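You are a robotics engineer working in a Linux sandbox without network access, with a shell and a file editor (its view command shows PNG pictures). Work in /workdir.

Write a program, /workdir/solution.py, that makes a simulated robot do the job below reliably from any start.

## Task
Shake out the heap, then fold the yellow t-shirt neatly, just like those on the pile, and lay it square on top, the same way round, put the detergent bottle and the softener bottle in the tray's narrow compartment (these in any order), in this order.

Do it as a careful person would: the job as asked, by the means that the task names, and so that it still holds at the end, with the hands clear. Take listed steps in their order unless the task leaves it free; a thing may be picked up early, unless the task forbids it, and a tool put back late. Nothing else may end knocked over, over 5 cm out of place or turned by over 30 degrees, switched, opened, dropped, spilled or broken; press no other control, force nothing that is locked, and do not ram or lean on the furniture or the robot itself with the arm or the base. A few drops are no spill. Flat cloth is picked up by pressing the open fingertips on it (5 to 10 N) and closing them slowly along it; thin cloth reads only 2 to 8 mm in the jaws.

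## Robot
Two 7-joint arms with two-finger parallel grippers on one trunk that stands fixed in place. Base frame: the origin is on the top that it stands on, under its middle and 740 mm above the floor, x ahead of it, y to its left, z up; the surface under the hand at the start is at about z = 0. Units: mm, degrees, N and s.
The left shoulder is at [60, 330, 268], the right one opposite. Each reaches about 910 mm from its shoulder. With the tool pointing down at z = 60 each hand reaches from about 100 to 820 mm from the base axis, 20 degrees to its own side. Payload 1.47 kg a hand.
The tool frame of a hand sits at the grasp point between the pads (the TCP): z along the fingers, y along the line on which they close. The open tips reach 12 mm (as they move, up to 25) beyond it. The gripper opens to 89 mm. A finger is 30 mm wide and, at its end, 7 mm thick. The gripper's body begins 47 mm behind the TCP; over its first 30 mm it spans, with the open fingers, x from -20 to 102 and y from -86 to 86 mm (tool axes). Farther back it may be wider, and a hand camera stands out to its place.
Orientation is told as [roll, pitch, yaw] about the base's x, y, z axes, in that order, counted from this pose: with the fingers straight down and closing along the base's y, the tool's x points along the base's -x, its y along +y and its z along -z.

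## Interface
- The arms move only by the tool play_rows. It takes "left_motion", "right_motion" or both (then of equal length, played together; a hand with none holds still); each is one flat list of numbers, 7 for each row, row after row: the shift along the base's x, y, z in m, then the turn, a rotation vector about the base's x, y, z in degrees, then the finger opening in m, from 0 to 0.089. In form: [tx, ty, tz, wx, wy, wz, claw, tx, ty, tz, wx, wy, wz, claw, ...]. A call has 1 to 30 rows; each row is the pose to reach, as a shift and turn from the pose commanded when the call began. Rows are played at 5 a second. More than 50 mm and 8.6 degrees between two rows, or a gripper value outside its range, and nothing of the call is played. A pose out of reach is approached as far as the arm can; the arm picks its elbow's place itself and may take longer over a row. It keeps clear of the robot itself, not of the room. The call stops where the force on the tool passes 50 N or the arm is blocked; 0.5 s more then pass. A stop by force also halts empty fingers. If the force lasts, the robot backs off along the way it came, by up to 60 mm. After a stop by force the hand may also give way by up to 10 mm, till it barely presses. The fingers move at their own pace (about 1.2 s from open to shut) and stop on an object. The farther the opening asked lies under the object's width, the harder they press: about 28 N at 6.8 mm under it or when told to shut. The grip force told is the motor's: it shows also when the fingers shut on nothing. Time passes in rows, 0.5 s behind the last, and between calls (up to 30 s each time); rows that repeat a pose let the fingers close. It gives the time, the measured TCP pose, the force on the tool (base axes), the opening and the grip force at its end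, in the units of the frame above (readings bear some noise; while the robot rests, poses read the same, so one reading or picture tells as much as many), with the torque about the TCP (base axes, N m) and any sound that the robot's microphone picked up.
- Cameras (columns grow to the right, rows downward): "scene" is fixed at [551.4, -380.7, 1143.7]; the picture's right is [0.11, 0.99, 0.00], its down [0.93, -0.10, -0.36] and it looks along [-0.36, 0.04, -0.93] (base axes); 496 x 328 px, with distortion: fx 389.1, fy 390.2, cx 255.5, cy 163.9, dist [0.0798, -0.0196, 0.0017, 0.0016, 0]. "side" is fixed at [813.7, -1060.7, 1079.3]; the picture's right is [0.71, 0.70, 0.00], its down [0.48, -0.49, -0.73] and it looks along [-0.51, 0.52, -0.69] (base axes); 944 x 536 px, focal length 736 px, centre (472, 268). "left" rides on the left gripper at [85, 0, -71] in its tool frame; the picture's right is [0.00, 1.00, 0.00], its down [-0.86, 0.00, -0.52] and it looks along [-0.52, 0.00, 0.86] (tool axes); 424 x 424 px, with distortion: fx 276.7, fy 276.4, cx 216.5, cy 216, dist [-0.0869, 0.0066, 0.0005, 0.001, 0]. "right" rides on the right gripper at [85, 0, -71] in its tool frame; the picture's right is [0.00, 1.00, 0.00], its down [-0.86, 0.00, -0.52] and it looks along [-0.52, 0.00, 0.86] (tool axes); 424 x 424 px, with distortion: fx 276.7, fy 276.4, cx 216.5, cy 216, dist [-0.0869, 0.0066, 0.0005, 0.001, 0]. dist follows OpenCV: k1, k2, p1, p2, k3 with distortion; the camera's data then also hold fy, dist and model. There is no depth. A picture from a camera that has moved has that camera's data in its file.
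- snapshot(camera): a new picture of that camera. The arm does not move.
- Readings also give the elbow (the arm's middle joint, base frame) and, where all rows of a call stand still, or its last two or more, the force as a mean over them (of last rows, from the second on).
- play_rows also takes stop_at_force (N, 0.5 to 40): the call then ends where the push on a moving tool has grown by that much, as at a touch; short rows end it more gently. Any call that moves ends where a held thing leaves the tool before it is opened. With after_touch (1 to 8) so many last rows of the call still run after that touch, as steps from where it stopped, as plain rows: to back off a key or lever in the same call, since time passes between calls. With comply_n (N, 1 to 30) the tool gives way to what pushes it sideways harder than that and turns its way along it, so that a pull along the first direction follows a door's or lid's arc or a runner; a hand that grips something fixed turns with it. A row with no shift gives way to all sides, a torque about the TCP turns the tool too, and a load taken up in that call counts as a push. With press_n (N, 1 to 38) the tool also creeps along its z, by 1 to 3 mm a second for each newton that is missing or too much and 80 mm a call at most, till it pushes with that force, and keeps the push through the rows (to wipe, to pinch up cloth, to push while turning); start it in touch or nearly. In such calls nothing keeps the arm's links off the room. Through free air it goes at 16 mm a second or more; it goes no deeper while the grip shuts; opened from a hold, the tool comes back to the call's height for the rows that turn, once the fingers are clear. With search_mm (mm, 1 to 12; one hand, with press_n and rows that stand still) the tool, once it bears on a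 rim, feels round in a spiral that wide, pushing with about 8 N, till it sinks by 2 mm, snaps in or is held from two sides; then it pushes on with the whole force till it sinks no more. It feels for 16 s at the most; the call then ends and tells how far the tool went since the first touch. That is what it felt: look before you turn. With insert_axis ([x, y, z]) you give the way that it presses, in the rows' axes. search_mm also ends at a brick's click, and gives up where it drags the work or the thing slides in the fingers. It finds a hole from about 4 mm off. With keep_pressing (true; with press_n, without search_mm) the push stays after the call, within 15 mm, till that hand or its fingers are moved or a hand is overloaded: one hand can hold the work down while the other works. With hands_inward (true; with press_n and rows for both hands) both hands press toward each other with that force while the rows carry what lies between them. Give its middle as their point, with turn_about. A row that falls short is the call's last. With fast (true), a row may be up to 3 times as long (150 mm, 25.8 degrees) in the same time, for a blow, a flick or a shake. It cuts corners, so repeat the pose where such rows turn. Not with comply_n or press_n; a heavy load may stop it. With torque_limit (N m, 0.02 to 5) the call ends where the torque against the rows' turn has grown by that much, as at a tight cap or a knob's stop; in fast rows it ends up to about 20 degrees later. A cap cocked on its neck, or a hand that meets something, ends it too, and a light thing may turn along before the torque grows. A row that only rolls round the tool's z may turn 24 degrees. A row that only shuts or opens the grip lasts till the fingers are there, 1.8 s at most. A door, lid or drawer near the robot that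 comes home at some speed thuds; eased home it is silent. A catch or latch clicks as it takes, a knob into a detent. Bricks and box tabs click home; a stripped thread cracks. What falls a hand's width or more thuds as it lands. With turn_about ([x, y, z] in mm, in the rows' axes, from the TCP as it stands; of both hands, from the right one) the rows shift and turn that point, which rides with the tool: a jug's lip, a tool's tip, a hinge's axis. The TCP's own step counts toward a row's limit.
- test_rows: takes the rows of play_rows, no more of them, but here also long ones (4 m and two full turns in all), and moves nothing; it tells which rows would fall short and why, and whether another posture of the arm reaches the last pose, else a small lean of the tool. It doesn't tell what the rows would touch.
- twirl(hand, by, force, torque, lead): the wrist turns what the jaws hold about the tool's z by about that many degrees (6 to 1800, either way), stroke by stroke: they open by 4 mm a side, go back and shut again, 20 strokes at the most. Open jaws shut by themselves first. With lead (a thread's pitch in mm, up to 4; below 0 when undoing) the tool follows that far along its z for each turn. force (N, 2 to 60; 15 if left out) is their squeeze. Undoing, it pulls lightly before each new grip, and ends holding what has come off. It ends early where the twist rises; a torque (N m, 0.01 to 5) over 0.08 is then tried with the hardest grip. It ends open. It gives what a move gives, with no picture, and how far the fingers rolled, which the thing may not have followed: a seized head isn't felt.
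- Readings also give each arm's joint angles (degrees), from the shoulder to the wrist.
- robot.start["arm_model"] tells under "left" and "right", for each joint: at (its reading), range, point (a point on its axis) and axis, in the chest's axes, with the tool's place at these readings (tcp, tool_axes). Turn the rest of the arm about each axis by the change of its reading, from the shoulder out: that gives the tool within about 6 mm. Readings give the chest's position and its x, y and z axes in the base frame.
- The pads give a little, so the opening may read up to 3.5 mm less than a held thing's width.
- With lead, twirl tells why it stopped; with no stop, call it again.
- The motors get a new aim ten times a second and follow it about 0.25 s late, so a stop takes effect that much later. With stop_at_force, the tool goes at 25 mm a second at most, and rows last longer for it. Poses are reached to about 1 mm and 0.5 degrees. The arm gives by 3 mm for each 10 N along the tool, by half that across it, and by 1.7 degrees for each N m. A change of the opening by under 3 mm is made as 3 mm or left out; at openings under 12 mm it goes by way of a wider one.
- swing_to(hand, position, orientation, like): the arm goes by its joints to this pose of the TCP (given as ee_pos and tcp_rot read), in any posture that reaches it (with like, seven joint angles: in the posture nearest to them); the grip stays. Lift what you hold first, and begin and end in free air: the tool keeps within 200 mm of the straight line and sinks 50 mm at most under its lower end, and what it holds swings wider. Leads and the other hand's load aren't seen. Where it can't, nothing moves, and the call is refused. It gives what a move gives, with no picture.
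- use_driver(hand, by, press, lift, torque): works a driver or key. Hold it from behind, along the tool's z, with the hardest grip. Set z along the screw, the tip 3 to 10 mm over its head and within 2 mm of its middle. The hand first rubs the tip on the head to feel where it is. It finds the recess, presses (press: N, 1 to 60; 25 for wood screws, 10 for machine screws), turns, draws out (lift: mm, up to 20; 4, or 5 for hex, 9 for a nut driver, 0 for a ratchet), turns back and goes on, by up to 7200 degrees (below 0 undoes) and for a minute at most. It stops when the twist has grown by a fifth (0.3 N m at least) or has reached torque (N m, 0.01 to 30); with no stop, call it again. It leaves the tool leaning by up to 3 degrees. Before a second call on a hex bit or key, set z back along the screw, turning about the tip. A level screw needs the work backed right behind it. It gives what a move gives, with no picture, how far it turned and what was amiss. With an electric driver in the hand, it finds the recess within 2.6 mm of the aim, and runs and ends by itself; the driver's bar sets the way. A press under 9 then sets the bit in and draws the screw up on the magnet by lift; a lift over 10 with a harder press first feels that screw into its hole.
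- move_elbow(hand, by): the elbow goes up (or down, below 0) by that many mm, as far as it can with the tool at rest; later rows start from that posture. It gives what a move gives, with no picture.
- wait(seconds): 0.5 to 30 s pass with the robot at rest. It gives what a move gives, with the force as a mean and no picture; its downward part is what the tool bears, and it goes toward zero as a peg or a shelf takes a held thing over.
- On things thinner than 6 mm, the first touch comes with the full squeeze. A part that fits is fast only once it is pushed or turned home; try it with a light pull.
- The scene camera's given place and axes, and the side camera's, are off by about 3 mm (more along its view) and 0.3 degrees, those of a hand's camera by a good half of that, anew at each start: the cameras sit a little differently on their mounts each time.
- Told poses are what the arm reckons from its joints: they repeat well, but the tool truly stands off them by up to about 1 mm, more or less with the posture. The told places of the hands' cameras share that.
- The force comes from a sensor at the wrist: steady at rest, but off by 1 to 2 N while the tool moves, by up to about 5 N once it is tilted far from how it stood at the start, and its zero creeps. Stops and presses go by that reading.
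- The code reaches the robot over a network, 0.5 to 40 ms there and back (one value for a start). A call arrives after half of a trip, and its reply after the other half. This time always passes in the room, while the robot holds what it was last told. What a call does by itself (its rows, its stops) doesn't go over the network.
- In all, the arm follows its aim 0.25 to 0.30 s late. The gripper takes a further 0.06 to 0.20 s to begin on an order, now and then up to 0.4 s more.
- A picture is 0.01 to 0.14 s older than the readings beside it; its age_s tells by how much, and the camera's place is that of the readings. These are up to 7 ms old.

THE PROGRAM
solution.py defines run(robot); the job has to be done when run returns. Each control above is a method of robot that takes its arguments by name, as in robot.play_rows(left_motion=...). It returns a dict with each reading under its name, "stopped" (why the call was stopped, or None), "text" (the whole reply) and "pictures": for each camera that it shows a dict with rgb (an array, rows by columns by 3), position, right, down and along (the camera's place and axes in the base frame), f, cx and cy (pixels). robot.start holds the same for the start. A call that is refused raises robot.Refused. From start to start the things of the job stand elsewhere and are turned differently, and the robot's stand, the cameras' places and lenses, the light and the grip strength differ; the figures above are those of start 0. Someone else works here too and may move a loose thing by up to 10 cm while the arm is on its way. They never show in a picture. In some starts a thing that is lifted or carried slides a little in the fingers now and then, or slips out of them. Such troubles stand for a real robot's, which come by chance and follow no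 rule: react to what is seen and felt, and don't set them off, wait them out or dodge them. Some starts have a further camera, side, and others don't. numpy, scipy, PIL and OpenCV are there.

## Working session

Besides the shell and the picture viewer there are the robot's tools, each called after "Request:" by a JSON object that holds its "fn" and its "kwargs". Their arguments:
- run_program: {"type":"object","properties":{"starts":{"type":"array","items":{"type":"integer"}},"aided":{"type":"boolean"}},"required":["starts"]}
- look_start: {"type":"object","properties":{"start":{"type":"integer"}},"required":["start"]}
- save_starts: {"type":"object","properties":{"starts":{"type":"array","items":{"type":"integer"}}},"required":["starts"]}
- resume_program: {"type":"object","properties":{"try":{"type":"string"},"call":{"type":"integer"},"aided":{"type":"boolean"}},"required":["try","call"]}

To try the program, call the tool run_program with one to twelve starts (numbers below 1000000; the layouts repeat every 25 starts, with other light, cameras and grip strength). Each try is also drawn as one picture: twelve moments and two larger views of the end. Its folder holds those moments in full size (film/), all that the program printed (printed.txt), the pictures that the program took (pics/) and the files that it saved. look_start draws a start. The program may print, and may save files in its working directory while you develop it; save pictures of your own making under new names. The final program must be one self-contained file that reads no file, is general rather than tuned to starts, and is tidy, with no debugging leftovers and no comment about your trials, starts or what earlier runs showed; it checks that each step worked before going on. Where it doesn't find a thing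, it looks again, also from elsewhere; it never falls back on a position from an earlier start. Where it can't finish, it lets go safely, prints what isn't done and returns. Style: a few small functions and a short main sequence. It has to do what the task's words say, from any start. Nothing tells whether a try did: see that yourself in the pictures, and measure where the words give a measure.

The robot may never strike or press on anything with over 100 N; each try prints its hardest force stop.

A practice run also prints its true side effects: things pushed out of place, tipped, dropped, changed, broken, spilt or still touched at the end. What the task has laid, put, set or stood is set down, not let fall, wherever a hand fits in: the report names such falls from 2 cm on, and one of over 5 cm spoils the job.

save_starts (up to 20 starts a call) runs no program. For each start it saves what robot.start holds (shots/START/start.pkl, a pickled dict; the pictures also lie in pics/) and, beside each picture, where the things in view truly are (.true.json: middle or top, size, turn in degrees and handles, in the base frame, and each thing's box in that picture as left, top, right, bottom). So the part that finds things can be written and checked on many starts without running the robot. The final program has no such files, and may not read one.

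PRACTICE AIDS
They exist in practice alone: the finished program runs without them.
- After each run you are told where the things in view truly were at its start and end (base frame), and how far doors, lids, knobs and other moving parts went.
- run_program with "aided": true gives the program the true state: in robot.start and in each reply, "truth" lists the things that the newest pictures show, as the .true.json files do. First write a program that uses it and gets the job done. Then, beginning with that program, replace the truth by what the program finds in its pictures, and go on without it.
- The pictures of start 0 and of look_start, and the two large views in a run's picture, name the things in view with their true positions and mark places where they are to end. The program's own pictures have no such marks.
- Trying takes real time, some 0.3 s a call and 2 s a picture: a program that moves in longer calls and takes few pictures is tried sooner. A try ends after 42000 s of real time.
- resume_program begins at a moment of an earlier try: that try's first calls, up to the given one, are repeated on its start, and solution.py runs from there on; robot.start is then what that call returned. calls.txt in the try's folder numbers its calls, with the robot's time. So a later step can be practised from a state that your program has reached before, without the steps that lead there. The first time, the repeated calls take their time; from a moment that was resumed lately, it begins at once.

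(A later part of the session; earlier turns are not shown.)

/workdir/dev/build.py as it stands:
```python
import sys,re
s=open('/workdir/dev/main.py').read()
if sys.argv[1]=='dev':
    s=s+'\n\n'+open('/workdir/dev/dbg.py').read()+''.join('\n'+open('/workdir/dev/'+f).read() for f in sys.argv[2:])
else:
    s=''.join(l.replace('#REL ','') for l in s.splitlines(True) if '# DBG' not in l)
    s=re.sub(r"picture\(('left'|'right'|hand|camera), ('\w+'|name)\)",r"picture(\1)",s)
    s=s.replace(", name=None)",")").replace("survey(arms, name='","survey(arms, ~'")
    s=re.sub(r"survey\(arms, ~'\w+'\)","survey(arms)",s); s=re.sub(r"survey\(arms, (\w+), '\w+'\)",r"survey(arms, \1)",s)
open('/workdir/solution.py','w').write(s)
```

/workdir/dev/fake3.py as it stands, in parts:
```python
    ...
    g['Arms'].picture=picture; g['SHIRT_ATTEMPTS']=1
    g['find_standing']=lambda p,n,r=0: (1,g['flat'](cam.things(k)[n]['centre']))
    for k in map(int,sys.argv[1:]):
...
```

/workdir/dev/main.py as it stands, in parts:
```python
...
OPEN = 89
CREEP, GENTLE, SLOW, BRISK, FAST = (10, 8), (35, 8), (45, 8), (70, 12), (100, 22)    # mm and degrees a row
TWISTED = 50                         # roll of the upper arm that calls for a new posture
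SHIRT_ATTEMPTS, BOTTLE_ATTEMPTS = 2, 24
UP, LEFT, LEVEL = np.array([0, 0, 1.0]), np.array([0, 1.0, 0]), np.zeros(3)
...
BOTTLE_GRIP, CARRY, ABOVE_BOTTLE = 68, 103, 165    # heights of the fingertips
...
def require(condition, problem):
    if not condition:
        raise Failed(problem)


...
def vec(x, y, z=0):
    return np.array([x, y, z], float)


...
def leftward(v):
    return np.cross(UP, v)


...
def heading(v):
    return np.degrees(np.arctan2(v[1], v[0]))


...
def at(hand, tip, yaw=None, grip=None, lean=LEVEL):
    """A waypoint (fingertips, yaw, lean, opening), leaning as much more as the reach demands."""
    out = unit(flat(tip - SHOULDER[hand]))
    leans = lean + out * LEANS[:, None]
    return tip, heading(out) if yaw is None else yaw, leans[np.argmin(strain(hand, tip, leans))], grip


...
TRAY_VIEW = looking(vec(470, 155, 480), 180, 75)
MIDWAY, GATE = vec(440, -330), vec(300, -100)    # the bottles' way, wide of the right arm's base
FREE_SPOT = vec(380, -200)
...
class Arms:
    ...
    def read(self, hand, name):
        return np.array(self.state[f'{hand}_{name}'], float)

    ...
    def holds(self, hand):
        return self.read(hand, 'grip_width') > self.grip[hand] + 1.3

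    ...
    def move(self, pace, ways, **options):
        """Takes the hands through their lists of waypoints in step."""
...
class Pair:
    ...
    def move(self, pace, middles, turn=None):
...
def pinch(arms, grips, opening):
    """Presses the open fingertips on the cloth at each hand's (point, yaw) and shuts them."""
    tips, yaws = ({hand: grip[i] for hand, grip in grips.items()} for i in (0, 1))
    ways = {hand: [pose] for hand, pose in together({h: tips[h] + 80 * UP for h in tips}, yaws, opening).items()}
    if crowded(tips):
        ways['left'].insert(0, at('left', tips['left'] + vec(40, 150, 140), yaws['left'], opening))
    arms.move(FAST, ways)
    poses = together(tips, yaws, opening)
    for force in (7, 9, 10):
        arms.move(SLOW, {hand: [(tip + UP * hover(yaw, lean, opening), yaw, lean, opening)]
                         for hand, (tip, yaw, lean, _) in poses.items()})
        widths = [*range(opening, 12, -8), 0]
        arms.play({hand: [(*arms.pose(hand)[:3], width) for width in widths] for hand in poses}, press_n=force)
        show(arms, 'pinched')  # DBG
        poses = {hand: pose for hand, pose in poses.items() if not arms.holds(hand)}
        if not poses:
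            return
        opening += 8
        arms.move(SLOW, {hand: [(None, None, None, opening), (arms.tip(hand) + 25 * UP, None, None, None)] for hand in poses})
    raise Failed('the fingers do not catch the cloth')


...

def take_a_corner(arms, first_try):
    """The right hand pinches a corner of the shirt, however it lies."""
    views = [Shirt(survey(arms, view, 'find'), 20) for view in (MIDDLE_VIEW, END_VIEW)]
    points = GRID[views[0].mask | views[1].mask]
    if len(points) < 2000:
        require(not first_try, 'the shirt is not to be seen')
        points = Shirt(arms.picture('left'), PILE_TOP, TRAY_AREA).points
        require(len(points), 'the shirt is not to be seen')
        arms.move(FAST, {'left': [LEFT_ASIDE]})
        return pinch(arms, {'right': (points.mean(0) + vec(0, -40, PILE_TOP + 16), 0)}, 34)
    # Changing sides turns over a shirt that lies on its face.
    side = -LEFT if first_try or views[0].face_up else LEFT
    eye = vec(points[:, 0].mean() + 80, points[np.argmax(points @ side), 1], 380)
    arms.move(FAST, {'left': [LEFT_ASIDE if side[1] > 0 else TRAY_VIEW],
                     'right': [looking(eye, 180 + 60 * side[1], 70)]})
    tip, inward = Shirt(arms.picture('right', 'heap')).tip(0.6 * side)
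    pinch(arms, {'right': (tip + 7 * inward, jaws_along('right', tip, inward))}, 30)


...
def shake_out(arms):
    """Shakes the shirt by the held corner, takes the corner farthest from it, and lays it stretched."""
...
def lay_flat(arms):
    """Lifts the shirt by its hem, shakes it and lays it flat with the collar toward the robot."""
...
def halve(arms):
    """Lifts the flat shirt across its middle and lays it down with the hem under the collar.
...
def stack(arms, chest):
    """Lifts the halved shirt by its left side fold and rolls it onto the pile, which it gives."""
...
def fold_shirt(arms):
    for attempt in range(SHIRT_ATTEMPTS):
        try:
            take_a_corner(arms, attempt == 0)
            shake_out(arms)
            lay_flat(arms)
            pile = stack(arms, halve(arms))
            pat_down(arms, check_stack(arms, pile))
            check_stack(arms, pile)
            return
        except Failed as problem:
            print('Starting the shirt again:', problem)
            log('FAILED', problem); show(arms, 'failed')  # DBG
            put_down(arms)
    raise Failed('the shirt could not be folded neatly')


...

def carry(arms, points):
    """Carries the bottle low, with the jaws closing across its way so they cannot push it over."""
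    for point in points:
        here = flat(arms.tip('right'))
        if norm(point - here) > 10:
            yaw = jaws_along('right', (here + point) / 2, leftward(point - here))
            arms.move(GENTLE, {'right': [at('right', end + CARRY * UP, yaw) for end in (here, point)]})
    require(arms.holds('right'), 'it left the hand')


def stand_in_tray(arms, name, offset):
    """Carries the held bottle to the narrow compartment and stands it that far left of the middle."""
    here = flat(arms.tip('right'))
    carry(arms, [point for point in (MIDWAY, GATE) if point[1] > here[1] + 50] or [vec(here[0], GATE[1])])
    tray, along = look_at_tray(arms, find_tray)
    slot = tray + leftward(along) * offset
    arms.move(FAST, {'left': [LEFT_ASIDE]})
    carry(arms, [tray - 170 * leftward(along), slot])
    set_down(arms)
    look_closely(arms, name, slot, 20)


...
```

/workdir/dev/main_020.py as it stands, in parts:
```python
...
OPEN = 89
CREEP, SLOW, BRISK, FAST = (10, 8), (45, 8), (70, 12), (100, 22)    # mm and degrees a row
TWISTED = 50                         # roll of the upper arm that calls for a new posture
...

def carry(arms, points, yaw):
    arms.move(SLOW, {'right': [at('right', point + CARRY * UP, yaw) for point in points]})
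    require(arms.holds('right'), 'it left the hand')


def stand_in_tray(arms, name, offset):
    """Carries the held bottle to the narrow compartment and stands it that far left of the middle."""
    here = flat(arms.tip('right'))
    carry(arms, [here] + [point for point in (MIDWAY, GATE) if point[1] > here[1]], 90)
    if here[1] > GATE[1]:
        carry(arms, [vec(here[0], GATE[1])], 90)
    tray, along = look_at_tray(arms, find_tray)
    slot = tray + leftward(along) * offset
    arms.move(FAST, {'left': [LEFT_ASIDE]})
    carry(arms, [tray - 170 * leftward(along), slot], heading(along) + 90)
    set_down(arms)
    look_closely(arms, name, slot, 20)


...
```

```bash
cd /workdir/dev; python3 - <<'EOF'
s=open('main.py').read()
def rep(a,b):
    global s
    assert s.count(a)==1,(s.count(a),a)
    s=s.replace(a,b)
i=s.index('def carry(arms'); j=s.index('def stand_in_tray')
s=s[:i]+'''def carry(arms, points, yaw):
    arms.move(SLOW, {'right': [at('right', point + CARRY * UP, yaw) for point in points]})
    require(arms.holds('right'), 'it left the hand')


'''+s[j:]
rep("carry(arms, [point for point in (MIDWAY, GATE) if point[1] > here[1] + 50] or [vec(here[0], GATE[1])])",
    "onward = [point for point in (MIDWAY, GATE) if point[1] > here[1] + 60]\n    carry(arms, [here] + (onward or [vec(here[0], GATE[1])]), 90)")
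rep("carry(arms, [tray - 170 * leftward(along), slot])","carry(arms, [tray - 170 * leftward(along), slot], heading(along) + 90)")
rep("CREEP, GENTLE, SLOW, BRISK, FAST = (10, 8), (35, 8), (45, 8), (70, 12), (100, 22)","CREEP, SLOW, BRISK, FAST = (10, 8), (45, 8), (70, 12), (100, 22)")
rep("arms.move(GENTLE,","arms.move(SLOW,")
rep("MIDWAY, GATE = vec(440, -330), vec(300, -100)","MIDWAY, GATE = vec(410, -330), vec(285, -115)")
# only go to the pile for the shirt when it has been put there
rep('''def take_a_corner(arms, first_try):''','''def take_a_corner(arms, first_try, on_pile):''')
rep("require(not first_try, 'the shirt is not to be seen')","require(on_pile, 'the shirt is not to be seen')")
rep('''    for attempt in range(SHIRT_ATTEMPTS):
        try:
            take_a_corner(arms, attempt == 0)
            shake_out(arms)
            lay_flat(arms)
            pile = stack(arms, halve(arms))
''','''    pile = None
    for attempt in range(SHIRT_ATTEMPTS):
        try:
            take_a_corner(arms, attempt == 0, pile is not None)
            pile = None
            shake_out(arms)
            lay_flat(arms)
            pile = stack(arms, halve(arms))
''')
open('main.py','w').write(s)
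EOF
python3 build.py dev; sed -i "s/g\['find_standing'\]=lambda p,n,r=0/g['find_standing']=lambda p,n,r=0/" fake3.py; python3 fake3.py 0 1 3 2>&1 | tail -20; grep -n "" /workdir/runs/020_start131/log.txt | sed -n 20,50p | cut -c1-170
```

```text
call 51 ['stack:680', 'fold_shirt:722'] near 5 22 parts 5.0 4.0 [320. -52. 255.] [489. -55. 255.]
call 53 ['shake:510', 'stack:682'] near 0 21 parts 5.0 4.0 [275. 243. 386.] [440. 272. 386.]
call 55 ['stack:687', 'fold_shirt:722'] near 9 9 parts 5.0 4.0 [326. -43. 186.] [492. -14. 186.]
call 56 ['stack:687', 'fold_shirt:722'] near 0 11 parts 5.0 4.0 [323. -22. 209.] [488.   7. 209.]
call 58 ['let_go:519', 'stack:688'] near 3 17 parts 9.0 7.0 [296. 225. 234.] [458. 203. 213.]
  time 170 calls 134
start 1
call 28 ['shake:510', 'lay_flat:632'] ('right', 'elbow') 0 [ 266. -368.  459.] [ -53. -312.  543.] [ -9. -33.  -1. 106.  -0. 120.  80.]
call 51 ['stack:680', 'fold_shirt:722'] near 5 24 parts 5.0 4.0 [322. -61. 255.] [486. -61. 255.]
call 58 ['let_go:519', 'stack:688'] near 0 24 parts 9.0 7.0 [312. 226. 130.] [473. 210. 129.]
  time 172 calls 134
start 3
call 28 ['shake:510', 'lay_flat:632'] ('right', 'elbow') 0 [ 266. -368.  459.] [ -53. -312.  543.] [ -9. -33.  -1. 106.  -0. 120.  80.]
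call 51 ['stack:680', 'fold_shirt:722'] near 5 24 parts 5.0 4.0 [322. -61. 255.] [486. -61. 255.]
call 52 ['stack:681', 'fold_shirt:722'] near 5 20 parts 9.0 6.0 [380. 278. 401.] [542. 294. 403.]
call 53 ['shake:510', 'stack:682'] near 0 18 parts 5.0 4.0 [380. 278. 381.] [542. 294. 383.]
call 55 ['stack:687', 'fold_shirt:722'] near 9 7 parts 5.0 4.0 [417.  -9. 186.] [580.   8. 186.]
call 56 ['stack:687', 'fold_shirt:722'] near 0 9 parts 5.0 4.0 [415.  12. 209.] [577.  29. 209.]
call 58 ['let_go:519', 'stack:688'] near 3 17 parts 9.0 7.0 [393. 246. 229.] [552. 224. 214.]
  time 170 calls 134
20:TRUTH A [[463, -436, 2], [474, -134, 13], [219, -37, 9], [207, -497, 18], [295, -266, 6]] {'top_z': 26.0, 'lies_open': 0.7}
21:PIC A call 27
22:hem 0.94 [ 476. -280.    0.] 178.0
23:TIME pinched 57.5 1103 call 30
24:   l [ 470. -172.    2.] 88 [ 0. -1.] F [-1.8 -0.1  6.9] w 2.4 q [ 53  48  -3  81   3  51 137]
25:   r [ 461. -392.    2.] -92 [ 0. -0.] F [-1.2  1.   7.2] w 3.2 q [-50  15  39 142 -20  28  98]
26:TIME hem up 64.8 1230 call 33
27:   l [ 190. -143.  471.] 90 [ 1. -1.] F [ 0.1 -0.2 -0.4] w 2.4 q [ 70  14   6  53  -2 112 166]
28:   r [ 190. -365.  471.] -90 [-31.   9.] F [0.  0.1 0.1] w 2.8 q [-48 -29  20  97   1 142  56]
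29:TRUTH hem_side [[207, -374, 456], [201, -128, 479], [241, -94, 139], [193, -403, 113], [223, -239, 44]] {'top_z': 488.0, 'lies_open': 0.16}
30:PIC hem_side call 34
31:TIME laid B 68.9 1316 call 35
32:   l [ 635. -144.   20.] 90 [ 8. -6.] F [-0.1 -0.2 -0.2] w 2.4 q [ 42  62  -5  55   6  54 127]
33:   r [ 634. -366.   21.] -89 [-0. -0.] F [-0.4 -0.3  0.1] w 2.8 q [-34  40  36 101 -30  49 105]
34:TRUTH B [[529, -453, -731], [457, -228, -738], [442, -7, -729], [487, -302, -710], [451, -85, -720]] {'top_z': -680.0, 'lies_open': 0.25}
35:PIC B call 39
36:FAILED the front of the shirt does not show
37:TIME failed 74.1 1414 call 39
38:   l [415. 155. 364.] 0 [15.  1.] F [-0.1 -0.3  0.2] w 88.8 q [ 40 -26  -6 120 -12  75  36]
39:   r [ 482. -279.  463.] 0 [ 4. -0.] F [-0.1  0.3  0.5] w 88.8 q [-50 -10  48  81   8 102   0]
40:TRUTH find [[531, -453, -731], [457, -229, -738], [442, -7, -730], [438, -308, -739], [440, -78, -718]] {'top_z': -684.0, 'lies_open': 0.29}
41:PIC find3 call 41
42:TRUTH find [[531, -453, -731], [457, -229, -738], [442, -7, -730], [438, -308, -739], [439, -79, -719]] {'top_z': -684.0, 'lies_open': 0.29}
43:PIC find4 call 43
44:TRUTH None [[531, -453, -731], [457, -229, -738], [442, -7, -730], [438, -308, -739], [439, -79, -719]] {'top_z': -684.0, 'lies_open': 0.29}
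45:TIME pinched 86.1 1462 call 48
46:   l [370. 478. 331.] 25 [-0.  0.] F [ 0.  -0.1 -0.1] w 88.8 q [ 23 -34 -35 120 -18  89  19]
47:   r [372. 128.  55.] 0 [-0. -0.] F [-0.4  0.2  0.1] w 0.0 q [-69 -54 110 103  56  66  21]
48:TIME pinched 91.0 1471 call 51
49:   l [370. 478. 331.] 25 [-0.  0.] F [-0.2 -0.2  0. ] w 88.8 q [ 23 -34 -35 120 -18  89  19]
50:   r [374. 127.  52.] 0 [-0.  0.] F [-0.5  0.1  0.5] w 0.0 q [-69 -54 110 104  57  66  21]
```

Request:
{"fn": "run_program", "kwargs": {"starts": [131,160,161,162,163,164,165,166,167,168,169,170], "aided": true}}

```text
start 131: the program ran to its end; ended at 259 s after 123 calls; force stops 0; side effects: none; picture: runs/025_start131/film.png
truly, at the start (base frame, mm): yellow t-shirt middle [44.0, -648.0, 32.0], its own corners (two of the hem, then the upper outer ends) [[123.0, -647.0, 1.0], [50.0, -652.0, 1.0], [-2.0, -548.0, 1.0], [96.0, -727.0, 1.0]], the middle of its top edge [-39.0, -622.0, 5.0], 21% lying open; detergent bottle middle [423.0, -660.0, 64.0], turned 79.0 degrees; tray's narrow compartment top [198.0, 204.0, 4.0], turned 78.0 degrees; softener bottle middle [287.0, -651.0, 64.0], turned 97.0 degrees; folded yellow t-shirt middle [366.0, 168.0, 35.0], turned 78.0 degrees; folded yellow t-shirt middle [360.0, 174.0, 14.0], turned 77.0 degrees; brown offer tray middle [324.0, 176.0, 8.0], turned 78.0 degrees
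truly, at the end (base frame, mm): yellow t-shirt middle [419.0, -264.0, -11.0], its own corners (two of the hem, then the upper outer ends) [[551.0, -105.0, -120.0], [550.0, -403.0, -119.0], [342.0, -408.0, 3.0], [346.0, -100.0, 1.0]], the middle of its top edge [234.0, -271.0, 3.0], 69% lying open; detergent bottle middle [203.0, 233.0, 68.0], turned -112.0 degrees; tray's narrow compartment top [198.0, 204.0, 4.0], turned 78.0 degrees; softener bottle middle [184.0, 144.0, 68.0], turned -95.0 degrees; folded yellow t-shirt middle [366.0, 168.0, 35.0], turned 78.0 degrees; folded yellow t-shirt middle [360.0, 174.0, 14.0], turned 77.0 degrees; brown offer tray middle [324.0, 176.0, 8.0], turned 78.0 degrees
Starting the shirt again: the controller broke the call off; the robot may have moved
Starting the shirt again: the front of the shirt does not show
Not done: the shirt could not be folded neatly

start 160: the program ran to its end; ended at 241 s after 138 calls; force stops 0; side effects: none; picture: runs/025_start160/film.png
truly, at the start (base frame, mm): yellow t-shirt middle [-60.0, -575.0, 32.0], its own corners (two of the hem, then the upper outer ends) [[18.0, -563.0, 1.0], [-53.0, -577.0, 1.0], [-119.0, -481.0, 1.0], [2.0, -646.0, 1.0]], the middle of its top edge [-146.0, -560.0, 5.0], 21% lying open; detergent bottle middle [413.0, -630.0, 64.0], turned 62.0 degrees; tray's narrow compartment top [196.0, 191.0, 4.0], turned 83.0 degrees; softener bottle middle [294.0, -642.0, 64.0], turned 102.0 degrees; folded yellow t-shirt middle [367.0, 171.0, 35.0], turned 83.0 degrees; folded yellow t-shirt middle [361.0, 176.0, 14.0], turned 82.0 degrees; brown offer tray middle [324.0, 174.0, 8.0], turned 83.0 degrees
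truly, at the end (base frame, mm): yellow t-shirt middle [375.0, 174.0, 57.0], its own corners (two of the hem, then the upper outer ends) [[276.0, 179.0, 47.0], [286.0, 187.0, 47.0], [370.0, 171.0, 61.0], [360.0, 246.0, 47.0]], the middle of its top edge [261.0, 181.0, 56.0], 26% lying open; detergent bottle middle [200.0, 223.0, 68.0], turned 140.0 degrees; tray's narrow compartment top [197.0, 191.0, 4.0], turned 83.0 degrees; softener bottle middle [188.0, 134.0, 68.0], turned -86.0 degrees; folded yellow t-shirt middle [367.0, 171.0, 35.0], turned 83.0 degrees; folded yellow t-shirt middle [361.0, 176.0, 14.0], turned 82.0 degrees; brown offer tray middle [324.0, 174.0, 8.0], turned 83.0 degrees

start 161: the program ran to its end; ended at 240 s after 139 calls; force stops 0; side effects: none; picture: runs/025_start161/film.png
truly, at the start (base frame, mm): yellow t-shirt middle [-34.0, -647.0, 32.0], its own corners (two of the hem, then the upper outer ends) [[43.0, -627.0, 1.0], [-27.0, -649.0, 1.0], [-102.0, -560.0, 1.0], [35.0, -711.0, 1.0]], the middle of its top edge [-121.0, -641.0, 5.0], 20% lying open; detergent bottle middle [431.0, -633.0, 64.0], turned 59.0 degrees; tray's narrow compartment top [197.0, 164.0, 4.0], turned 88.0 degrees; softener bottle middle [290.0, -635.0, 64.0], turned 60.0 degrees; folded yellow t-shirt middle [369.0, 160.0, 35.0], turned 89.0 degrees; folded yellow t-shirt middle [362.0, 161.0, 14.0], turned 88.0 degrees; brown offer tray middle [326.0, 160.0, 8.0], turned 88.0 degrees
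truly, at the end (base frame, mm): yellow t-shirt middle [377.0, 158.0, 57.0], its own corners (two of the hem, then the upper outer ends) [[279.0, 141.0, 47.0], [306.0, 161.0, 47.0], [359.0, 136.0, 61.0], [347.0, 219.0, 47.0]], the middle of its top edge [260.0, 164.0, 47.0], 28% lying open; detergent bottle middle [197.0, 187.0, 68.0], turned -122.0 degrees; tray's narrow compartment top [198.0, 164.0, 4.0], turned 88.0 degrees; softener bottle middle [193.0, 97.0, 68.0], turned -122.0 degrees; folded yellow t-shirt middle [370.0, 160.0, 35.0], turned 89.0 degrees; folded yellow t-shirt middle [363.0, 161.0, 14.0], turned 88.0 degrees; brown offer tray middle [326.0, 160.0, 8.0], turned 88.0 degrees

start 162: the program ran to its end; ended at 245 s after 138 calls; force stops 0; side effects: none; picture: runs/025_start162/film.png
truly, at the start (base frame, mm): yellow t-shirt middle [67.0, -582.0, 32.0], its own corners (two of the hem, then the upper outer ends) [[146.0, -591.0, 1.0], [73.0, -586.0, 1.0], [36.0, -476.0, 1.0], [108.0, -667.0, 1.0]], the middle of its top edge [-11.0, -544.0, 5.0], 21% lying open; detergent bottle middle [547.0, -660.0, 64.0], turned 115.0 degrees; tray's narrow compartment top [318.0, 131.0, 4.0], turned 89.0 degrees; softener bottle middle [439.0, -646.0, 64.0], turned 105.0 degrees; folded yellow t-shirt middle [489.0, 130.0, 35.0], turned 89.0 degrees; folded yellow t-shirt middle [483.0, 130.0, 14.0], turned 88.0 degrees; brown offer tray middle [446.0, 129.0, 8.0], turned 89.0 degrees
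truly, at the end (base frame, mm): yellow t-shirt middle [496.0, 129.0, 57.0], its own corners (two of the hem, then the upper outer ends) [[418.0, 116.0, 53.0], [425.0, 138.0, 49.0], [473.0, 103.0, 61.0], [457.0, 192.0, 47.0]], the middle of its top edge [377.0, 130.0, 46.0], 29% lying open; detergent bottle middle [317.0, 159.0, 68.0], turned -151.0 degrees; tray's narrow compartment top [318.0, 131.0, 4.0], turned 89.0 degrees; softener bottle middle [315.0, 67.0, 68.0], turned -77.0 degrees; folded yellow t-shirt middle [490.0, 130.0, 35.0], turned 89.0 degrees; folded yellow t-shirt middle [483.0, 130.0, 14.0], turned 88.0 degrees; brown offer tray middle [447.0, 129.0, 8.0], turned 89.0 degrees

start 163: the program ran to its end; ended at 299 s after 167 calls; force stops 0; side effects: none; picture: runs/025_start163/film.png
truly, at the start (base frame, mm): yellow t-shirt middle [64.0, -555.0, 32.0], its own corners (two of the hem, then the upper outer ends) [[143.0, -554.0, 1.0], [70.0, -559.0, 1.0], [19.0, -454.0, 1.0], [115.0, -635.0, 1.0]], the middle of its top edge [-19.0, -528.0, 5.0], 21% lying open; detergent bottle middle [519.0, -629.0, 64.0], turned 78.0 degrees; tray's narrow compartment top [292.0, 148.0, 4.0], turned 90.0 degrees; softener bottle middle [437.0, -654.0, 64.0], turned 102.0 degrees; folded yellow t-shirt middle [463.0, 150.0, 35.0], turned 91.0 degrees; brown offer tray middle [420.0, 148.0, 8.0], turned 90.0 degrees; folded yellow t-shirt middle [456.0, 149.0, 14.0], turned 90.0 degrees
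truly, at the end (base frame, mm): yellow t-shirt middle [473.0, 147.0, 57.0], its own corners (two of the hem, then the upper outer ends) [[382.0, 132.0, 47.0], [383.0, 164.0, 48.0], [457.0, 139.0, 60.0], [449.0, 206.0, 47.0]], the middle of its top edge [357.0, 142.0, 49.0], 28% lying open; detergent bottle middle [285.0, 174.0, 68.0], turned -135.0 degrees; tray's narrow compartment top [292.0, 148.0, 4.0], turned 90.0 degrees; softener bottle middle [287.0, 83.0, 68.0], turned 99.0 degrees; folded yellow t-shirt middle [464.0, 150.0, 35.0], turned 91.0 degrees; folded yellow t-shirt middle [457.0, 149.0, 14.0], turned 90.0 degrees; brown offer tray middle [420.0, 148.0, 8.0], turned 90.0 degrees
Going for a bottle again: stopped in row 13 (right hand): the held thing left the tool; the commanded pose is now the measured one
Going for a bottle again: stopped in row 28 (right hand): the held thing left the tool; the commanded pose is now the measured one

start 164: the program ran to its end; ended at 250 s after 139 calls; force stops 0; side effects: none; picture: runs/025_start164/film.png
truly, at the start (base frame, mm): yellow t-shirt middle [50.0, -668.0, 32.0], its own corners (two of the hem, then the upper outer ends) [[129.0, -660.0, 1.0], [57.0, -671.0, 1.0], [-3.0, -570.0, 1.0], [108.0, -742.0, 1.0]], the middle of its top edge [-35.0, -647.0, 5.0], 21% lying open; detergent bottle middle [513.0, -625.0, 64.0], turned 119.0 degrees; tray's narrow compartment top [292.0, 181.0, 4.0], turned 81.0 degrees; softener bottle middle [374.0, -627.0, 64.0], turned 81.0 degrees; folded yellow t-shirt middle [462.0, 156.0, 35.0], turned 81.0 degrees; folded yellow t-shirt middle [455.0, 162.0, 14.0], turned 80.0 degrees; brown offer tray middle [419.0, 161.0,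 8.0], turned 81.0 degrees
truly, at the end (base frame, mm): yellow t-shirt middle [471.0, 152.0, 57.0], its own corners (two of the hem, then the upper outer ends) [[383.0, 157.0, 47.0], [406.0, 177.0, 49.0], [454.0, 129.0, 61.0], [446.0, 217.0, 47.0]], the middle of its top edge [356.0, 167.0, 47.0], 28% lying open; detergent bottle middle [294.0, 207.0, 68.0], turned -70.0 degrees; tray's narrow compartment top [292.0, 181.0, 4.0], turned 81.0 degrees; softener bottle middle [280.0, 117.0, 68.0], turned -108.0 degrees; folded yellow t-shirt middle [462.0, 155.0, 35.0], turned 81.0 degrees; folded yellow t-shirt middle [456.0, 162.0, 14.0], turned 80.0 degrees; brown offer tray middle [419.0, 161.0, 8.0], turned 81.0 degrees
truly, parts that move: door lever turns from 0 (shut) to 40 (open) degrees: -0 at the start, -0 to -0 on the way, -0 at the end

start 165: the program ran to its end; ended at 258 s after 139 calls; force stops 0; side effects: none; picture: runs/025_start165/film.png
truly, at the start (base frame, mm): yellow t-shirt middle [-14.0, -550.0, 32.0], its own corners (two of the hem, then the upper outer ends) [[65.0, -556.0, 1.0], [-8.0, -554.0, 1.0], [-49.0, -445.0, 1.0], [29.0, -634.0, 1.0]], the middle of its top edge [-94.0, -515.0, 5.0], 20% lying open; detergent bottle middle [428.0, -649.0, 64.0], turned 116.0 degrees; tray's narrow compartment top [201.0, 198.0, 4.0], turned 83.0 degrees; softener bottle middle [313.0, -628.0, 64.0], turned 65.0 degrees; folded yellow t-shirt middle [372.0, 178.0, 35.0], turned 83.0 degrees; folded yellow t-shirt middle [366.0, 183.0, 14.0], turned 82.0 degrees; brown offer tray middle [329.0, 182.0, 8.0], turned 83.0 degrees
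truly, at the end (base frame, mm): yellow t-shirt middle [379.0, 180.0, 57.0], its own corners (two of the hem, then the upper outer ends) [[280.0, 184.0, 47.0], [281.0, 206.0, 47.0], [364.0, 181.0, 61.0], [370.0, 247.0, 47.0]], the middle of its top edge [271.0, 188.0, 58.0], 26% lying open; detergent bottle middle [203.0, 229.0, 68.0], turned -148.0 degrees; tray's narrow compartment top [202.0, 198.0, 4.0], turned 83.0 degrees; softener bottle middle [190.0, 137.0, 68.0], turned -123.0 degrees; folded yellow t-shirt middle [373.0, 178.0, 35.0], turned 83.0 degrees; folded yellow t-shirt middle [366.0, 183.0, 14.0], turned 82.0 degrees; brown offer tray middle [329.0, 182.0, 8.0], turned 83.0 degrees

start 166: the program ran to its end; ended at 270 s after 152 calls; force stops 0; side effects: none; picture: runs/025_start166/film.png
truly, at the start (base frame, mm): yellow t-shirt middle [105.0, -542.0, 32.0], its own corners (two of the hem, then the upper outer ends) [[182.0, -560.0, 1.0], [110.0, -547.0, 1.0], [85.0, -433.0, 1.0], [135.0, -631.0, 1.0]], the middle of its top edge [30.0, -496.0, 5.0], 20% lying open; detergent bottle middle [473.0, -647.0, 64.0], turned 81.0 degrees; tray's narrow compartment top [300.0, 199.0, 4.0], turned 78.0 degrees; softener bottle middle [394.0, -626.0, 64.0], turned 97.0 degrees; folded yellow t-shirt middle [468.0, 166.0, 35.0], turned 79.0 degrees; folded yellow t-shirt middle [462.0, 172.0, 14.0], turned 78.0 degrees; brown offer tray middle [425.0, 173.0, 8.0], turned 78.0 degrees
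truly, at the end (base frame, mm): yellow t-shirt middle [477.0, 164.0, 58.0], its own corners (two of the hem, then the upper outer ends) [[386.0, 179.0, 47.0], [390.0, 213.0, 47.0], [451.0, 152.0, 59.0], [464.0, 216.0, 51.0]], the middle of its top edge [368.0, 184.0, 53.0], 26% lying open; detergent bottle middle [284.0, 136.0, 68.0], turned -112.0 degrees; tray's narrow compartment top [300.0, 199.0, 4.0], turned 78.0 degrees; softener bottle middle [303.0, 224.0, 68.0], turned -168.0 degrees; folded yellow t-shirt middle [469.0, 166.0, 35.0], turned 79.0 degrees; folded yellow t-shirt middle [463.0, 172.0, 14.0], turned 78.0 degrees; brown offer tray middle [426.0, 173.0, 8.0], turned 78.0 degrees

start 167: the program ran to its end; ended at 249 s after 138 calls; force stops 0; side effects: none; picture: runs/025_start167/film.png
truly, at the start (base frame, mm): yellow t-shirt middle [-13.0, -577.0, 32.0], its own corners (two of the hem, then the upper outer ends) [[64.0, -558.0, 1.0], [-6.0, -579.0, 1.0], [-80.0, -489.0, 1.0], [55.0, -642.0, 1.0]], the middle of its top edge [-100.0, -570.0, 5.0], 20% lying open; detergent bottle middle [419.0, -639.0, 64.0], turned 86.0 degrees; tray's narrow compartment top [197.0, 158.0, 4.0], turned 80.0 degrees; softener bottle middle [310.0, -633.0, 64.0], turned 92.0 degrees; folded yellow t-shirt middle [367.0, 130.0, 35.0], turned 81.0 degrees; folded yellow t-shirt middle [361.0, 137.0, 14.0], turned 80.0 degrees; brown offer tray middle [324.0, 136.0, 8.0], turned 80.0 degrees
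truly, at the end (base frame, mm): yellow t-shirt middle [378.0, 132.0, 57.0], its own corners (two of the hem, then the upper outer ends) [[275.0, 138.0, 47.0], [283.0, 153.0, 47.0], [379.0, 123.0, 65.0], [357.0, 192.0, 47.0]], the middle of its top edge [271.0, 160.0, 59.0], 26% lying open; detergent bottle middle [202.0, 189.0, 68.0], turned 169.0 degrees; tray's narrow compartment top [198.0, 158.0, 4.0], turned 80.0 degrees; softener bottle middle [187.0, 97.0, 68.0], turned -99.0 degrees; folded yellow t-shirt middle [367.0, 130.0, 35.0], turned 81.0 degrees; folded yellow t-shirt middle [361.0, 137.0, 14.0], turned 80.0 degrees; brown offer tray middle [324.0, 136.0, 8.0], turned 80.0 degrees

start 168: the program ran to its end; ended at 264 s after 155 calls; force stops 0; side effects: none; picture: runs/025_start168/film.png
truly, at the start (base frame, mm): yellow t-shirt middle [-50.0, -646.0, 32.0], its own corners (two of the hem, then the upper outer ends) [[30.0, -647.0, 1.0], [-43.0, -650.0, 1.0], [-92.0, -544.0, 1.0], [0.0, -727.0, 1.0]], the middle of its top edge [-132.0, -617.0, 5.0], 21% lying open; detergent bottle middle [415.0, -653.0, 64.0], turned 84.0 degrees; tray's narrow compartment top [211.0, 171.0, 4.0], turned 88.0 degrees; softener bottle middle [262.0, -629.0, 64.0], turned 76.0 degrees; folded yellow t-shirt middle [383.0, 166.0, 35.0], turned 88.0 degrees; folded yellow t-shirt middle [376.0, 167.0, 14.0], turned 87.0 degrees; brown offer tray middle [340.0, 166.0, 8.0], turned 88.0 degrees
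truly, at the end (base frame, mm): yellow t-shirt middle [389.0, 168.0, 57.0], its own corners (two of the hem, then the upper outer ends) [[288.0, 156.0, 47.0], [306.0, 179.0, 47.0], [374.0, 157.0, 63.0], [364.0, 230.0, 47.0]], the middle of its top edge [274.0, 170.0, 54.0], 27% lying open; detergent bottle middle [210.0, 200.0, 68.0], turned -101.0 degrees; tray's narrow compartment top [212.0, 171.0, 4.0], turned 88.0 degrees; softener bottle middle [205.0, 109.0, 68.0], turned -105.0 degrees; folded yellow t-shirt middle [384.0, 166.0, 35.0], turned 88.0 degrees; folded yellow t-shirt middle [377.0, 167.0, 14.0], turned 87.0 degrees; brown offer tray middle [340.0, 166.0, 8.0], turned 88.0 degrees
Going for a bottle again: stopped in row 1 (right hand): the held thing left the tool; the commanded pose is now the measured one

start 169: the program ran to its end; ended at 247 s after 138 calls; force stops 0; side effects: none; picture: runs/025_start169/film.png
truly, at the start (base frame, mm): yellow t-shirt middle [48.0, -555.0, 32.0], its own corners (two of the hem, then the upper outer ends) [[124.0, -579.0, 1.0], [53.0, -560.0, 1.0], [36.0, -445.0, 1.0], [72.0, -646.0, 1.0]], the middle of its top edge [-23.0, -503.0, 5.0], 21% lying open; detergent bottle middle [524.0, -643.0, 64.0], turned 89.0 degrees; tray's narrow compartment top [292.0, 212.0, 4.0], turned 78.0 degrees; softener bottle middle [397.0, -650.0, 64.0], turned 87.0 degrees; folded yellow t-shirt middle [460.0, 177.0, 35.0], turned 78.0 degrees; folded yellow t-shirt middle [455.0, 183.0, 14.0], turned 77.0 degrees; brown offer tray middle [418.0, 185.0, 8.0], turned 78.0 degrees
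truly, at the end (base frame, mm): yellow t-shirt middle [473.0, 183.0, 56.0], its own corners (two of the hem, then the upper outer ends) [[385.0, 194.0, 47.0], [413.0, 215.0, 52.0], [442.0, 174.0, 56.0], [468.0, 251.0, 47.0]], the middle of its top edge [359.0, 199.0, 47.0], 28% lying open; detergent bottle middle [298.0, 247.0, 68.0], turned 162.0 degrees; tray's narrow compartment top [293.0, 212.0, 4.0], turned 78.0 degrees; softener bottle middle [279.0, 156.0, 68.0], turned -106.0 degrees; folded yellow t-shirt middle [461.0, 177.0, 35.0], turned 78.0 degrees; folded yellow t-shirt middle [455.0, 183.0, 14.0], turned 77.0 degrees; brown offer tray middle [418.0, 185.0, 8.0], turned 78.0 degrees

start 170: the program ran to its end; ended at 284 s after 168 calls; force stops 0; side effects: none; picture: runs/025_start170/film.png
truly, at the start (base frame, mm): yellow t-shirt middle [121.0, -663.0, 32.0], its own corners (two of the hem, then the upper outer ends) [[200.0, -655.0, 1.0], [128.0, -667.0, 1.0], [67.0, -567.0, 1.0], [180.0, -738.0, 1.0]], the middle of its top edge [36.0, -645.0, 5.0], 21% lying open; detergent bottle middle [483.0, -664.0, 64.0], turned 78.0 degrees; tray's narrow compartment top [293.0, 148.0, 4.0], turned 101.0 degrees; softener bottle middle [369.0, -638.0, 64.0], turned 101.0 degrees; folded yellow t-shirt middle [461.0, 183.0, 35.0], turned 101.0 degrees; folded yellow t-shirt middle [453.0, 175.0, 14.0], turned 100.0 degrees; brown offer tray middle [419.0, 173.0, 8.0], turned 101.0 degrees
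truly, at the end (base frame, mm): yellow t-shirt middle [473.0, 185.0, 58.0], its own corners (two of the hem, then the upper outer ends) [[389.0, 149.0, 47.0], [420.0, 196.0, 55.0], [453.0, 169.0, 57.0], [425.0, 232.0, 46.0]], the middle of its top edge [357.0, 162.0, 47.0], 29% lying open; detergent bottle middle [288.0, 172.0, 68.0], turned -164.0 degrees; tray's narrow compartment top [293.0, 148.0, 4.0], turned 101.0 degrees; softener bottle middle [304.0, 84.0, 68.0], turned -71.0 degrees; folded yellow t-shirt middle [462.0, 183.0, 35.0], turned 101.0 degrees; folded yellow t-shirt middle [454.0, 175.0, 14.0], turned 100.0 degrees; brown offer tray middle [419.0, 173.0, 8.0], turned 101.0 degrees
Going for a bottle again: stopped in row 6 (right hand): the held thing left the tool; the commanded pose is now the measured one
Going for a bottle again: stopped in row 1 (right hand): the held thing left the tool; the commanded pose is now the measured one
```

```bash
cd /workdir/runs; cut -c1-190 025_start131/log.txt | sed -n 1,110p; cat 025_start131/calls.txt | sed -n 25,60p; grep -h -E "CHECK" 025_*/log.txt
```

```text
TRUTH find [[123, -647, 1], [50, -652, 1], [-2, -548, 1], [96, -727, 1], [-39, -622, 5]] {'top_z': 111.0, 'lies_open': 0.21}
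PIC find call 2
TRUTH find [[123, -647, 1], [50, -652, 1], [-2, -548, 1], [96, -727, 1], [-39, -622, 5]] {'top_z': 111.0, 'lies_open': 0.21}
PIC find2 call 4
TRUTH heap [[123, -647, 1], [50, -652, 1], [-2, -548, 1], [96, -727, 1], [-39, -622, 5]] {'top_z': 111.0, 'lies_open': 0.21}
PIC heap call 6
TIME pinched 14.0 152 call 9
   l [414. 156. 365.] 0 [14.  1.] F [-0.1 -0.4 -0.1] w 88.8 q [ 29 -26   2 119  -7  76  32]
   r [ 107. -742.    2.] -156 [-0. -0.] F [-0.9  1.9  9. ] w 2.0 q [-80  12  -4 141   2  27  72]
TRUTH drag [[305, -229, 27], [316, -117, 2], [383, -97, 1], [360, -530, 62], [456, -315, 2]] {'top_z': 77.0, 'lies_open': 0.47}
PIC drag call 14
TIME pinched 34.1 736 call 17
   l [ 380. -103.    4.] 4 [ 0. -1.] F [-0.6 -1.1  6.9] w 4.4 q [ 54  29   0 114   1  37  57]
   r [ 361. -540.   65.] 20 [-0.  0.] F [ 0.   0.2 -0.2] w 2.4 q [-41  -5   6 148   1  37 -56]
span 421.15 0.15
span 451.15 0.65
span 466.15 1.25
span 481.15 2.2
TRUTH A [[472, -418, 3], [482, -112, 11], [221, -39, 10], [207, -494, 15], [297, -261, 6]] {'top_z': 25.0, 'lies_open': 0.69}
PIC A call 26
hem 0.96 [ 482. -266.    0.] 180.0
FAILED the controller broke the call off; the robot may have moved
TIME failed 52.1 1967 call 28
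   l [ 452. -155.    3.] 90 [ 0. -0.] F [-0.1  0.3  1.4] w 29.6 q [ 53  43  -2  88   2  48 140]
   r [ 452. -378.    3.] -90 [-0.  0.] F [ 0.2 -0.1  0.6] w 29.6 q [-55  14  46 144 -21  28  98]
TRUTH find [[394, -398, 21], [397, -105, 27], [226, -40, 7], [226, -493, 15], [313, -256, 6]] {'top_z': 37.0, 'lies_open': 0.51}
PIC find3 call 33
TRUTH find [[394, -398, 21], [397, -105, 27], [226, -40, 7], [226, -493, 15], [313, -256, 6]] {'top_z': 37.0, 'lies_open': 0.51}
PIC find4 call 35
TRUTH heap [[394, -398, 21], [397, -105, 27], [226, -40, 7], [226, -493, 15], [313, -256, 6]] {'top_z': 37.0, 'lies_open': 0.51}
PIC heap2 call 37
TIME pinched 89.0 2521 call 40
   l [372. 478. 330.] 26 [-0. -0.] F [ 0.1 -0.1  0.1] w 88.8 q [ 33 -37 -40 119 -23  91  24]
   r [220. -36.   3.] 5 [-0. -0.] F [-0.6 -1.4  6.7] w 4.8 q [-26 -40  95 151  64  46  11]
TRUTH drag [[374, -111, 2], [250, -257, 6], [367, -538, 69], [441, -168, 1], [393, -339, 2]] {'top_z': 77.0, 'lies_open': 0.43}
PIC drag2 call 45
TIME pinched 113.0 3218 call 48
   l [ 370. -128.    3.] -22 [-0. -0.] F [ 0.2 -0.7  6.9] w 4.4 q [ 77  34 -23 108  20  42  20]
   r [ 361. -540.   65.] 20 [-0.  0.] F [-0.8  0.1  0. ] w 2.8 q [-37  -5   2 148   0  37 -55]
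span 393.49 0.2
span 423.49 0.35
span 453.49 1.1
span 468.49 1.95
TRUTH A [[204, -27, 2], [331, -223, 2], [204, -505, 5], [507, -159, 7], [423, -407, 2]] {'top_z': 22.0, 'lies_open': 0.73}
PIC A2 call 57
hem 0.65 [ 470. -306.    0.] 166.0
TIME pinched 140.3 3999 call 60
   l [ 491. -162.    2.] -57 [ 0. -0.] F [-0.7 -1.4  7.3] w 4.0 q [ 64  52 -22  77  22  55 -20]
   r [ 207. -500.    3.] -14 [-5.  6.] F [-0.2  0.5  6.2] w 4.0 q [-48 -14  -1 171   0  32 -36]
span 416.81 0.05
span 446.81 0.55
span 476.81 2.1
TRUTH A [[492, -118, 9], [492, -420, 8], [214, -526, 11], [220, -56, 7], [292, -295, 6]] {'top_z': 23.0, 'lies_open': 0.7}
PIC A3 call 69
hem 0.97 [ 494. -276.    0.] 180.0
TIME pinched 165.5 4626 call 72
   l [ 464. -164.    2.] 90 [ 0. -1.] F [-0.2  0.   6.8] w 4.4 q [ 71  50 -27  83  26  53 126]
   r [ 465. -388.    2.] -90 [ 0. -0.] F [-0.6  0.5  6.5] w 3.6 q [-46  15  36 141 -19  28  96]
TIME hem up 171.2 4805 call 75
   l [ 190. -143.  451.] 90 [-0. -0.] F [ 0.6 -0.1  0.9] w 4.4 q [ 98  13 -31  60   7 108 160]
   r [ 189. -367.  451.] -91 [-34.   9.] F [-1.   0.4  0.2] w 3.2 q [-46 -29  20 101   0 140  59]
TRUTH hem_side [[216, -111, 439], [211, -396, 440], [168, -409, 131], [174, -95, 123], [145, -271, 67]] {'top_z': 462.0, 'lies_open': 0.18}
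PIC hem_side call 76
TIME laid B 174.6 4916 call 77
   l [ 615. -144.   21.] 89 [ 4. -4.] F [ 0.1 -0.1  1. ] w 4.4 q [ 53  65 -27  52  28  62 119]
   r [ 614. -367.   19.] -90 [-0.  0.] F [-0.9  0.7  0.7] w 2.8 q [-35  36  34 106 -27  46 104]
TRUTH B [[551, -105, -120], [550, -403, -119], [342, -408, 3], [346, -100, 1], [234, -271, 3]] {'top_z': 31.0, 'lies_open': 0.69}
PIC B call 81
FAILED the front of the shirt does not show
TIME failed 180.7 4999 call 81
   l [415. 155. 364.] 0 [14.  1.] F [ 0.  -0.1 -0.3] w 88.8 q [ 78 -33 -33 118 -29  82  51]
   r [ 481. -280.  463.] 0 [ 4. -0.] F [-0.7  0.1  0.2] w 88.8 q [-37  -9  38  82   6 101   2]
TRUTH bottles [[551, -105, -120], [550, -403, -119], [342, -408, 3], [346, -100, 1], [234, -271, 3]] {'top_z': 31.0, 'lies_open': 0.69}
PIC bottles call 83
TRUTH bottles [[551, -105, -120], [550, -403, -119], [342, -408, 3], [346, -100, 1], [234, -271, 3]] {'top_z': 31.0, 'lies_open': 0.69}
PIC bottles2 call 84
TRUTH bottles [[551, -105, -120], [550, -403, -119], [342, -408, 3], [346, -100, 1], [234, -271, 3]] {'top_z': 31.0, 'lies_open': 0.69}
PIC bottles3 call 86
standing softener bottle 1.0 [ 288. -650.    0.]
standing softener bottle 0.0 [146. 116.   0.]
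standing softener bottle 1.0 [ 292.2 -642.2    0. ]
standing detergent bottle 0.87 [ 424. -658.    0.]
standing detergent bottle 0.0 [292. 147.   0.]
standing detergent bottle 0.05 [ 425. -642.    0.]
TRUTH near [[551, -105, -120], [550, -403, -119], [342, -408, 3], [346, -100, 1], [234, -271, 3]] {'top_z': 31.0, 'lies_open': 0.69}
PIC near call 88
standing detergent bottle 0.84 [ 424. -661.    0.]
TIME gripped 194.2 5032 call 90
   l [415. 155. 363.] 0 [15.  1.] F [-0.3  0.  -0.1] w 88.8 q [ 78 -33 -32 118 -29  82  51]
   r [ 424. -660.   67.] -90 [ 0. -0.] F [-0.3  0.1  0.4] w 46.4 q [-62  16  20 123  -8  42  54]
TRUTH tray [[551, -105, -120], [550, -403, -119], [342, -408, 3], [346, -100, 1], [234, -271, 3]] {'top_z': 31.0, 'lies_open': 0.69}
MOVED detergent bottle [ 423. -660.   64.] [ 285. -116.  100.] 1 -101.0
PIC tray call 94
tray 0.99 [197.2 206.1   0. ] -12.0
STOP 97 stopped in row 5 (right hand): the force on the tool changed by as much as was asked; the commanded pose now lies on the row's line, as far along as the tool got
TIME stop 212.2 5085 call 97
   l [371. 479. 330.] 26 [-0.  0.] F [0.  0.3 0.2] w 88.8 q [ 56 -53 -48 117 -37 102  39]
   r [203. 234.  70.] 78 [-0. -0.] F [-0.3  0.2 -1.8] w 46.4 q [ 51  33  30  98 -20  54  10]
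TIME down 212.2 5085 call 97
   l [371. 479. 330.] 26 [-0.  0.] F [0.  0.3 0.2] w 88.8 q [ 56 -53 -48 117 -37 102  39]
   r [203. 234.  70.] 78 [-0. -0.] F [-0.3  0.2 -1.8] w 46.4 q [ 51  33  30  98 -20  54  10]
TRUTH near [[551, -105, -120], [550, -403, -119], [342, -408, 3], [346, -100, 1], [234, -271, 3]] {'top_z': 31.0, 'lies_open': 0.69}
MOVED detergent bottle [ 285. -116.  100.] [203. 233.  68.] 0 -112.0
PIC near2 call 100
standing detergent bottle 0.98 [202. 230.   0.]
TRUTH bottles [[551, -105, -120], [550, -403, -119], [342, -408, 3], [346, -100, 1], [234, -271, 3]] {'top_z': 31.0, 'lies_open': 0.69}
PIC bottles4 call 102
TRUTH bottles [[551, -105, -120], [550, -403, -119], [342, -408, 3], [346, -100, 1], [234, -271, 3]] {'top_z': 31.0, 'lies_open': 0.69}
PIC bottles5 call 103
TRUTH bottles [[551, -105, -120], [550, -403, -119], [342, -408, 3], [346, -100, 1], [234, -271, 3]] {'top_z': 31.0, 'lies_open': 0.69}
25 47.7 s play_rows
26 47.7 s snapshot
27 50.4 s play_rows
28 52.1 s play_rows
29 64.7 s play_rows
30 66.0 s play_rows
31 67.8 s play_rows
32 69.4 s play_rows
33 69.5 s snapshot
34 71.7 s play_rows
35 71.7 s snapshot
36 74.1 s play_rows
37 74.2 s snapshot
38 76.7 s play_rows
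39 77.7 s play_rows
40 89.0 s play_rows
41 93.0 s play_rows
42 94.9 s play_rows
43 100.1 s play_rows
44 102.3 s play_rows
45 102.3 s snapshot
46 104.4 s play_rows
47 106.1 s play_rows
48 113.0 s play_rows
49 115.6 s play_rows
50 116.6 s play_rows
51 118.1 s play_rows
52 119.0 s play_rows
53 122.5 s play_rows
54 124.7 s play_rows
55 126.7 s play_rows
56 129.0 s play_rows
57 129.1 s snapshot
58 131.8 s play_rows
59 133.5 s play_rows
60 140.3 s play_rows
CHECK [-10.4   4.3  -0.6   4.2] print [-9.2 -9.7]
CHECK [-8.7  4.6 -2.3  7.5] print [-8.8 -7.5]
CHECK [-11.6  -1.3   1.1  -4.2] print [-16.3  -6.2]
CHECK [-7.4 -3.8  3.8  2.2] print [-13.2  -6.6]
CHECK [-12.1   0.5  -1.   -0.7] print [-14.3  -8.5]
CHECK [-12.5  -2.2  -3.1   4.1] print [-13.1  -8.8]
CHECK [-8.  -6.  -1.8 -4. ] print [ -3.8 -10.1]
CHECK [ -8.  -10.   -1.8   2. ] print [ -3.2 -12.9]
CHECK [-9.  -1.6  0.7 -5.7] print [-11.5  -9.8]
CHECK [-7.6 -4.  -0.6  0.7] print [-11.   -8.5]
CHECK [-5.9  4.5 -0.7 -3.8] print [-6.2 -4.4]
CHECK [-3.5  2.   0.4  1.7] print [-4.2 -3.8]
CHECK [-8.2  0.3 -2.3 -5.8] print [-5.7 -6.6]
CHECK [-8.6 -1.4 -3.5 -4.4] print [-5.1 -6.3]
CHECK [-7.6  4.9  1.4 -1.4] print [-5.6 -0.5]
CHECK [-1.9  5.1  5.5  6.5] print [-0.8  1.9]
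CHECK [-14.5   1.6   0.7  -0.5] print [-12.3  -6.1]
CHECK [-10.8  -1.2   2.1   3.4] print [-11.3  -6.8]
CHECK [-7.2  3.8  2.3 10.4] print [-7.7 -5.1]
CHECK [-6.5  4.6  3.9 11.5] print [-6.  -3.9]
CHECK [-7.9 -2.5  1.8 -1.9] print [-9.8 -8.5]
CHECK [-6.9 -5.4  0.5  9.3] print [-9.2 -7.9]
```

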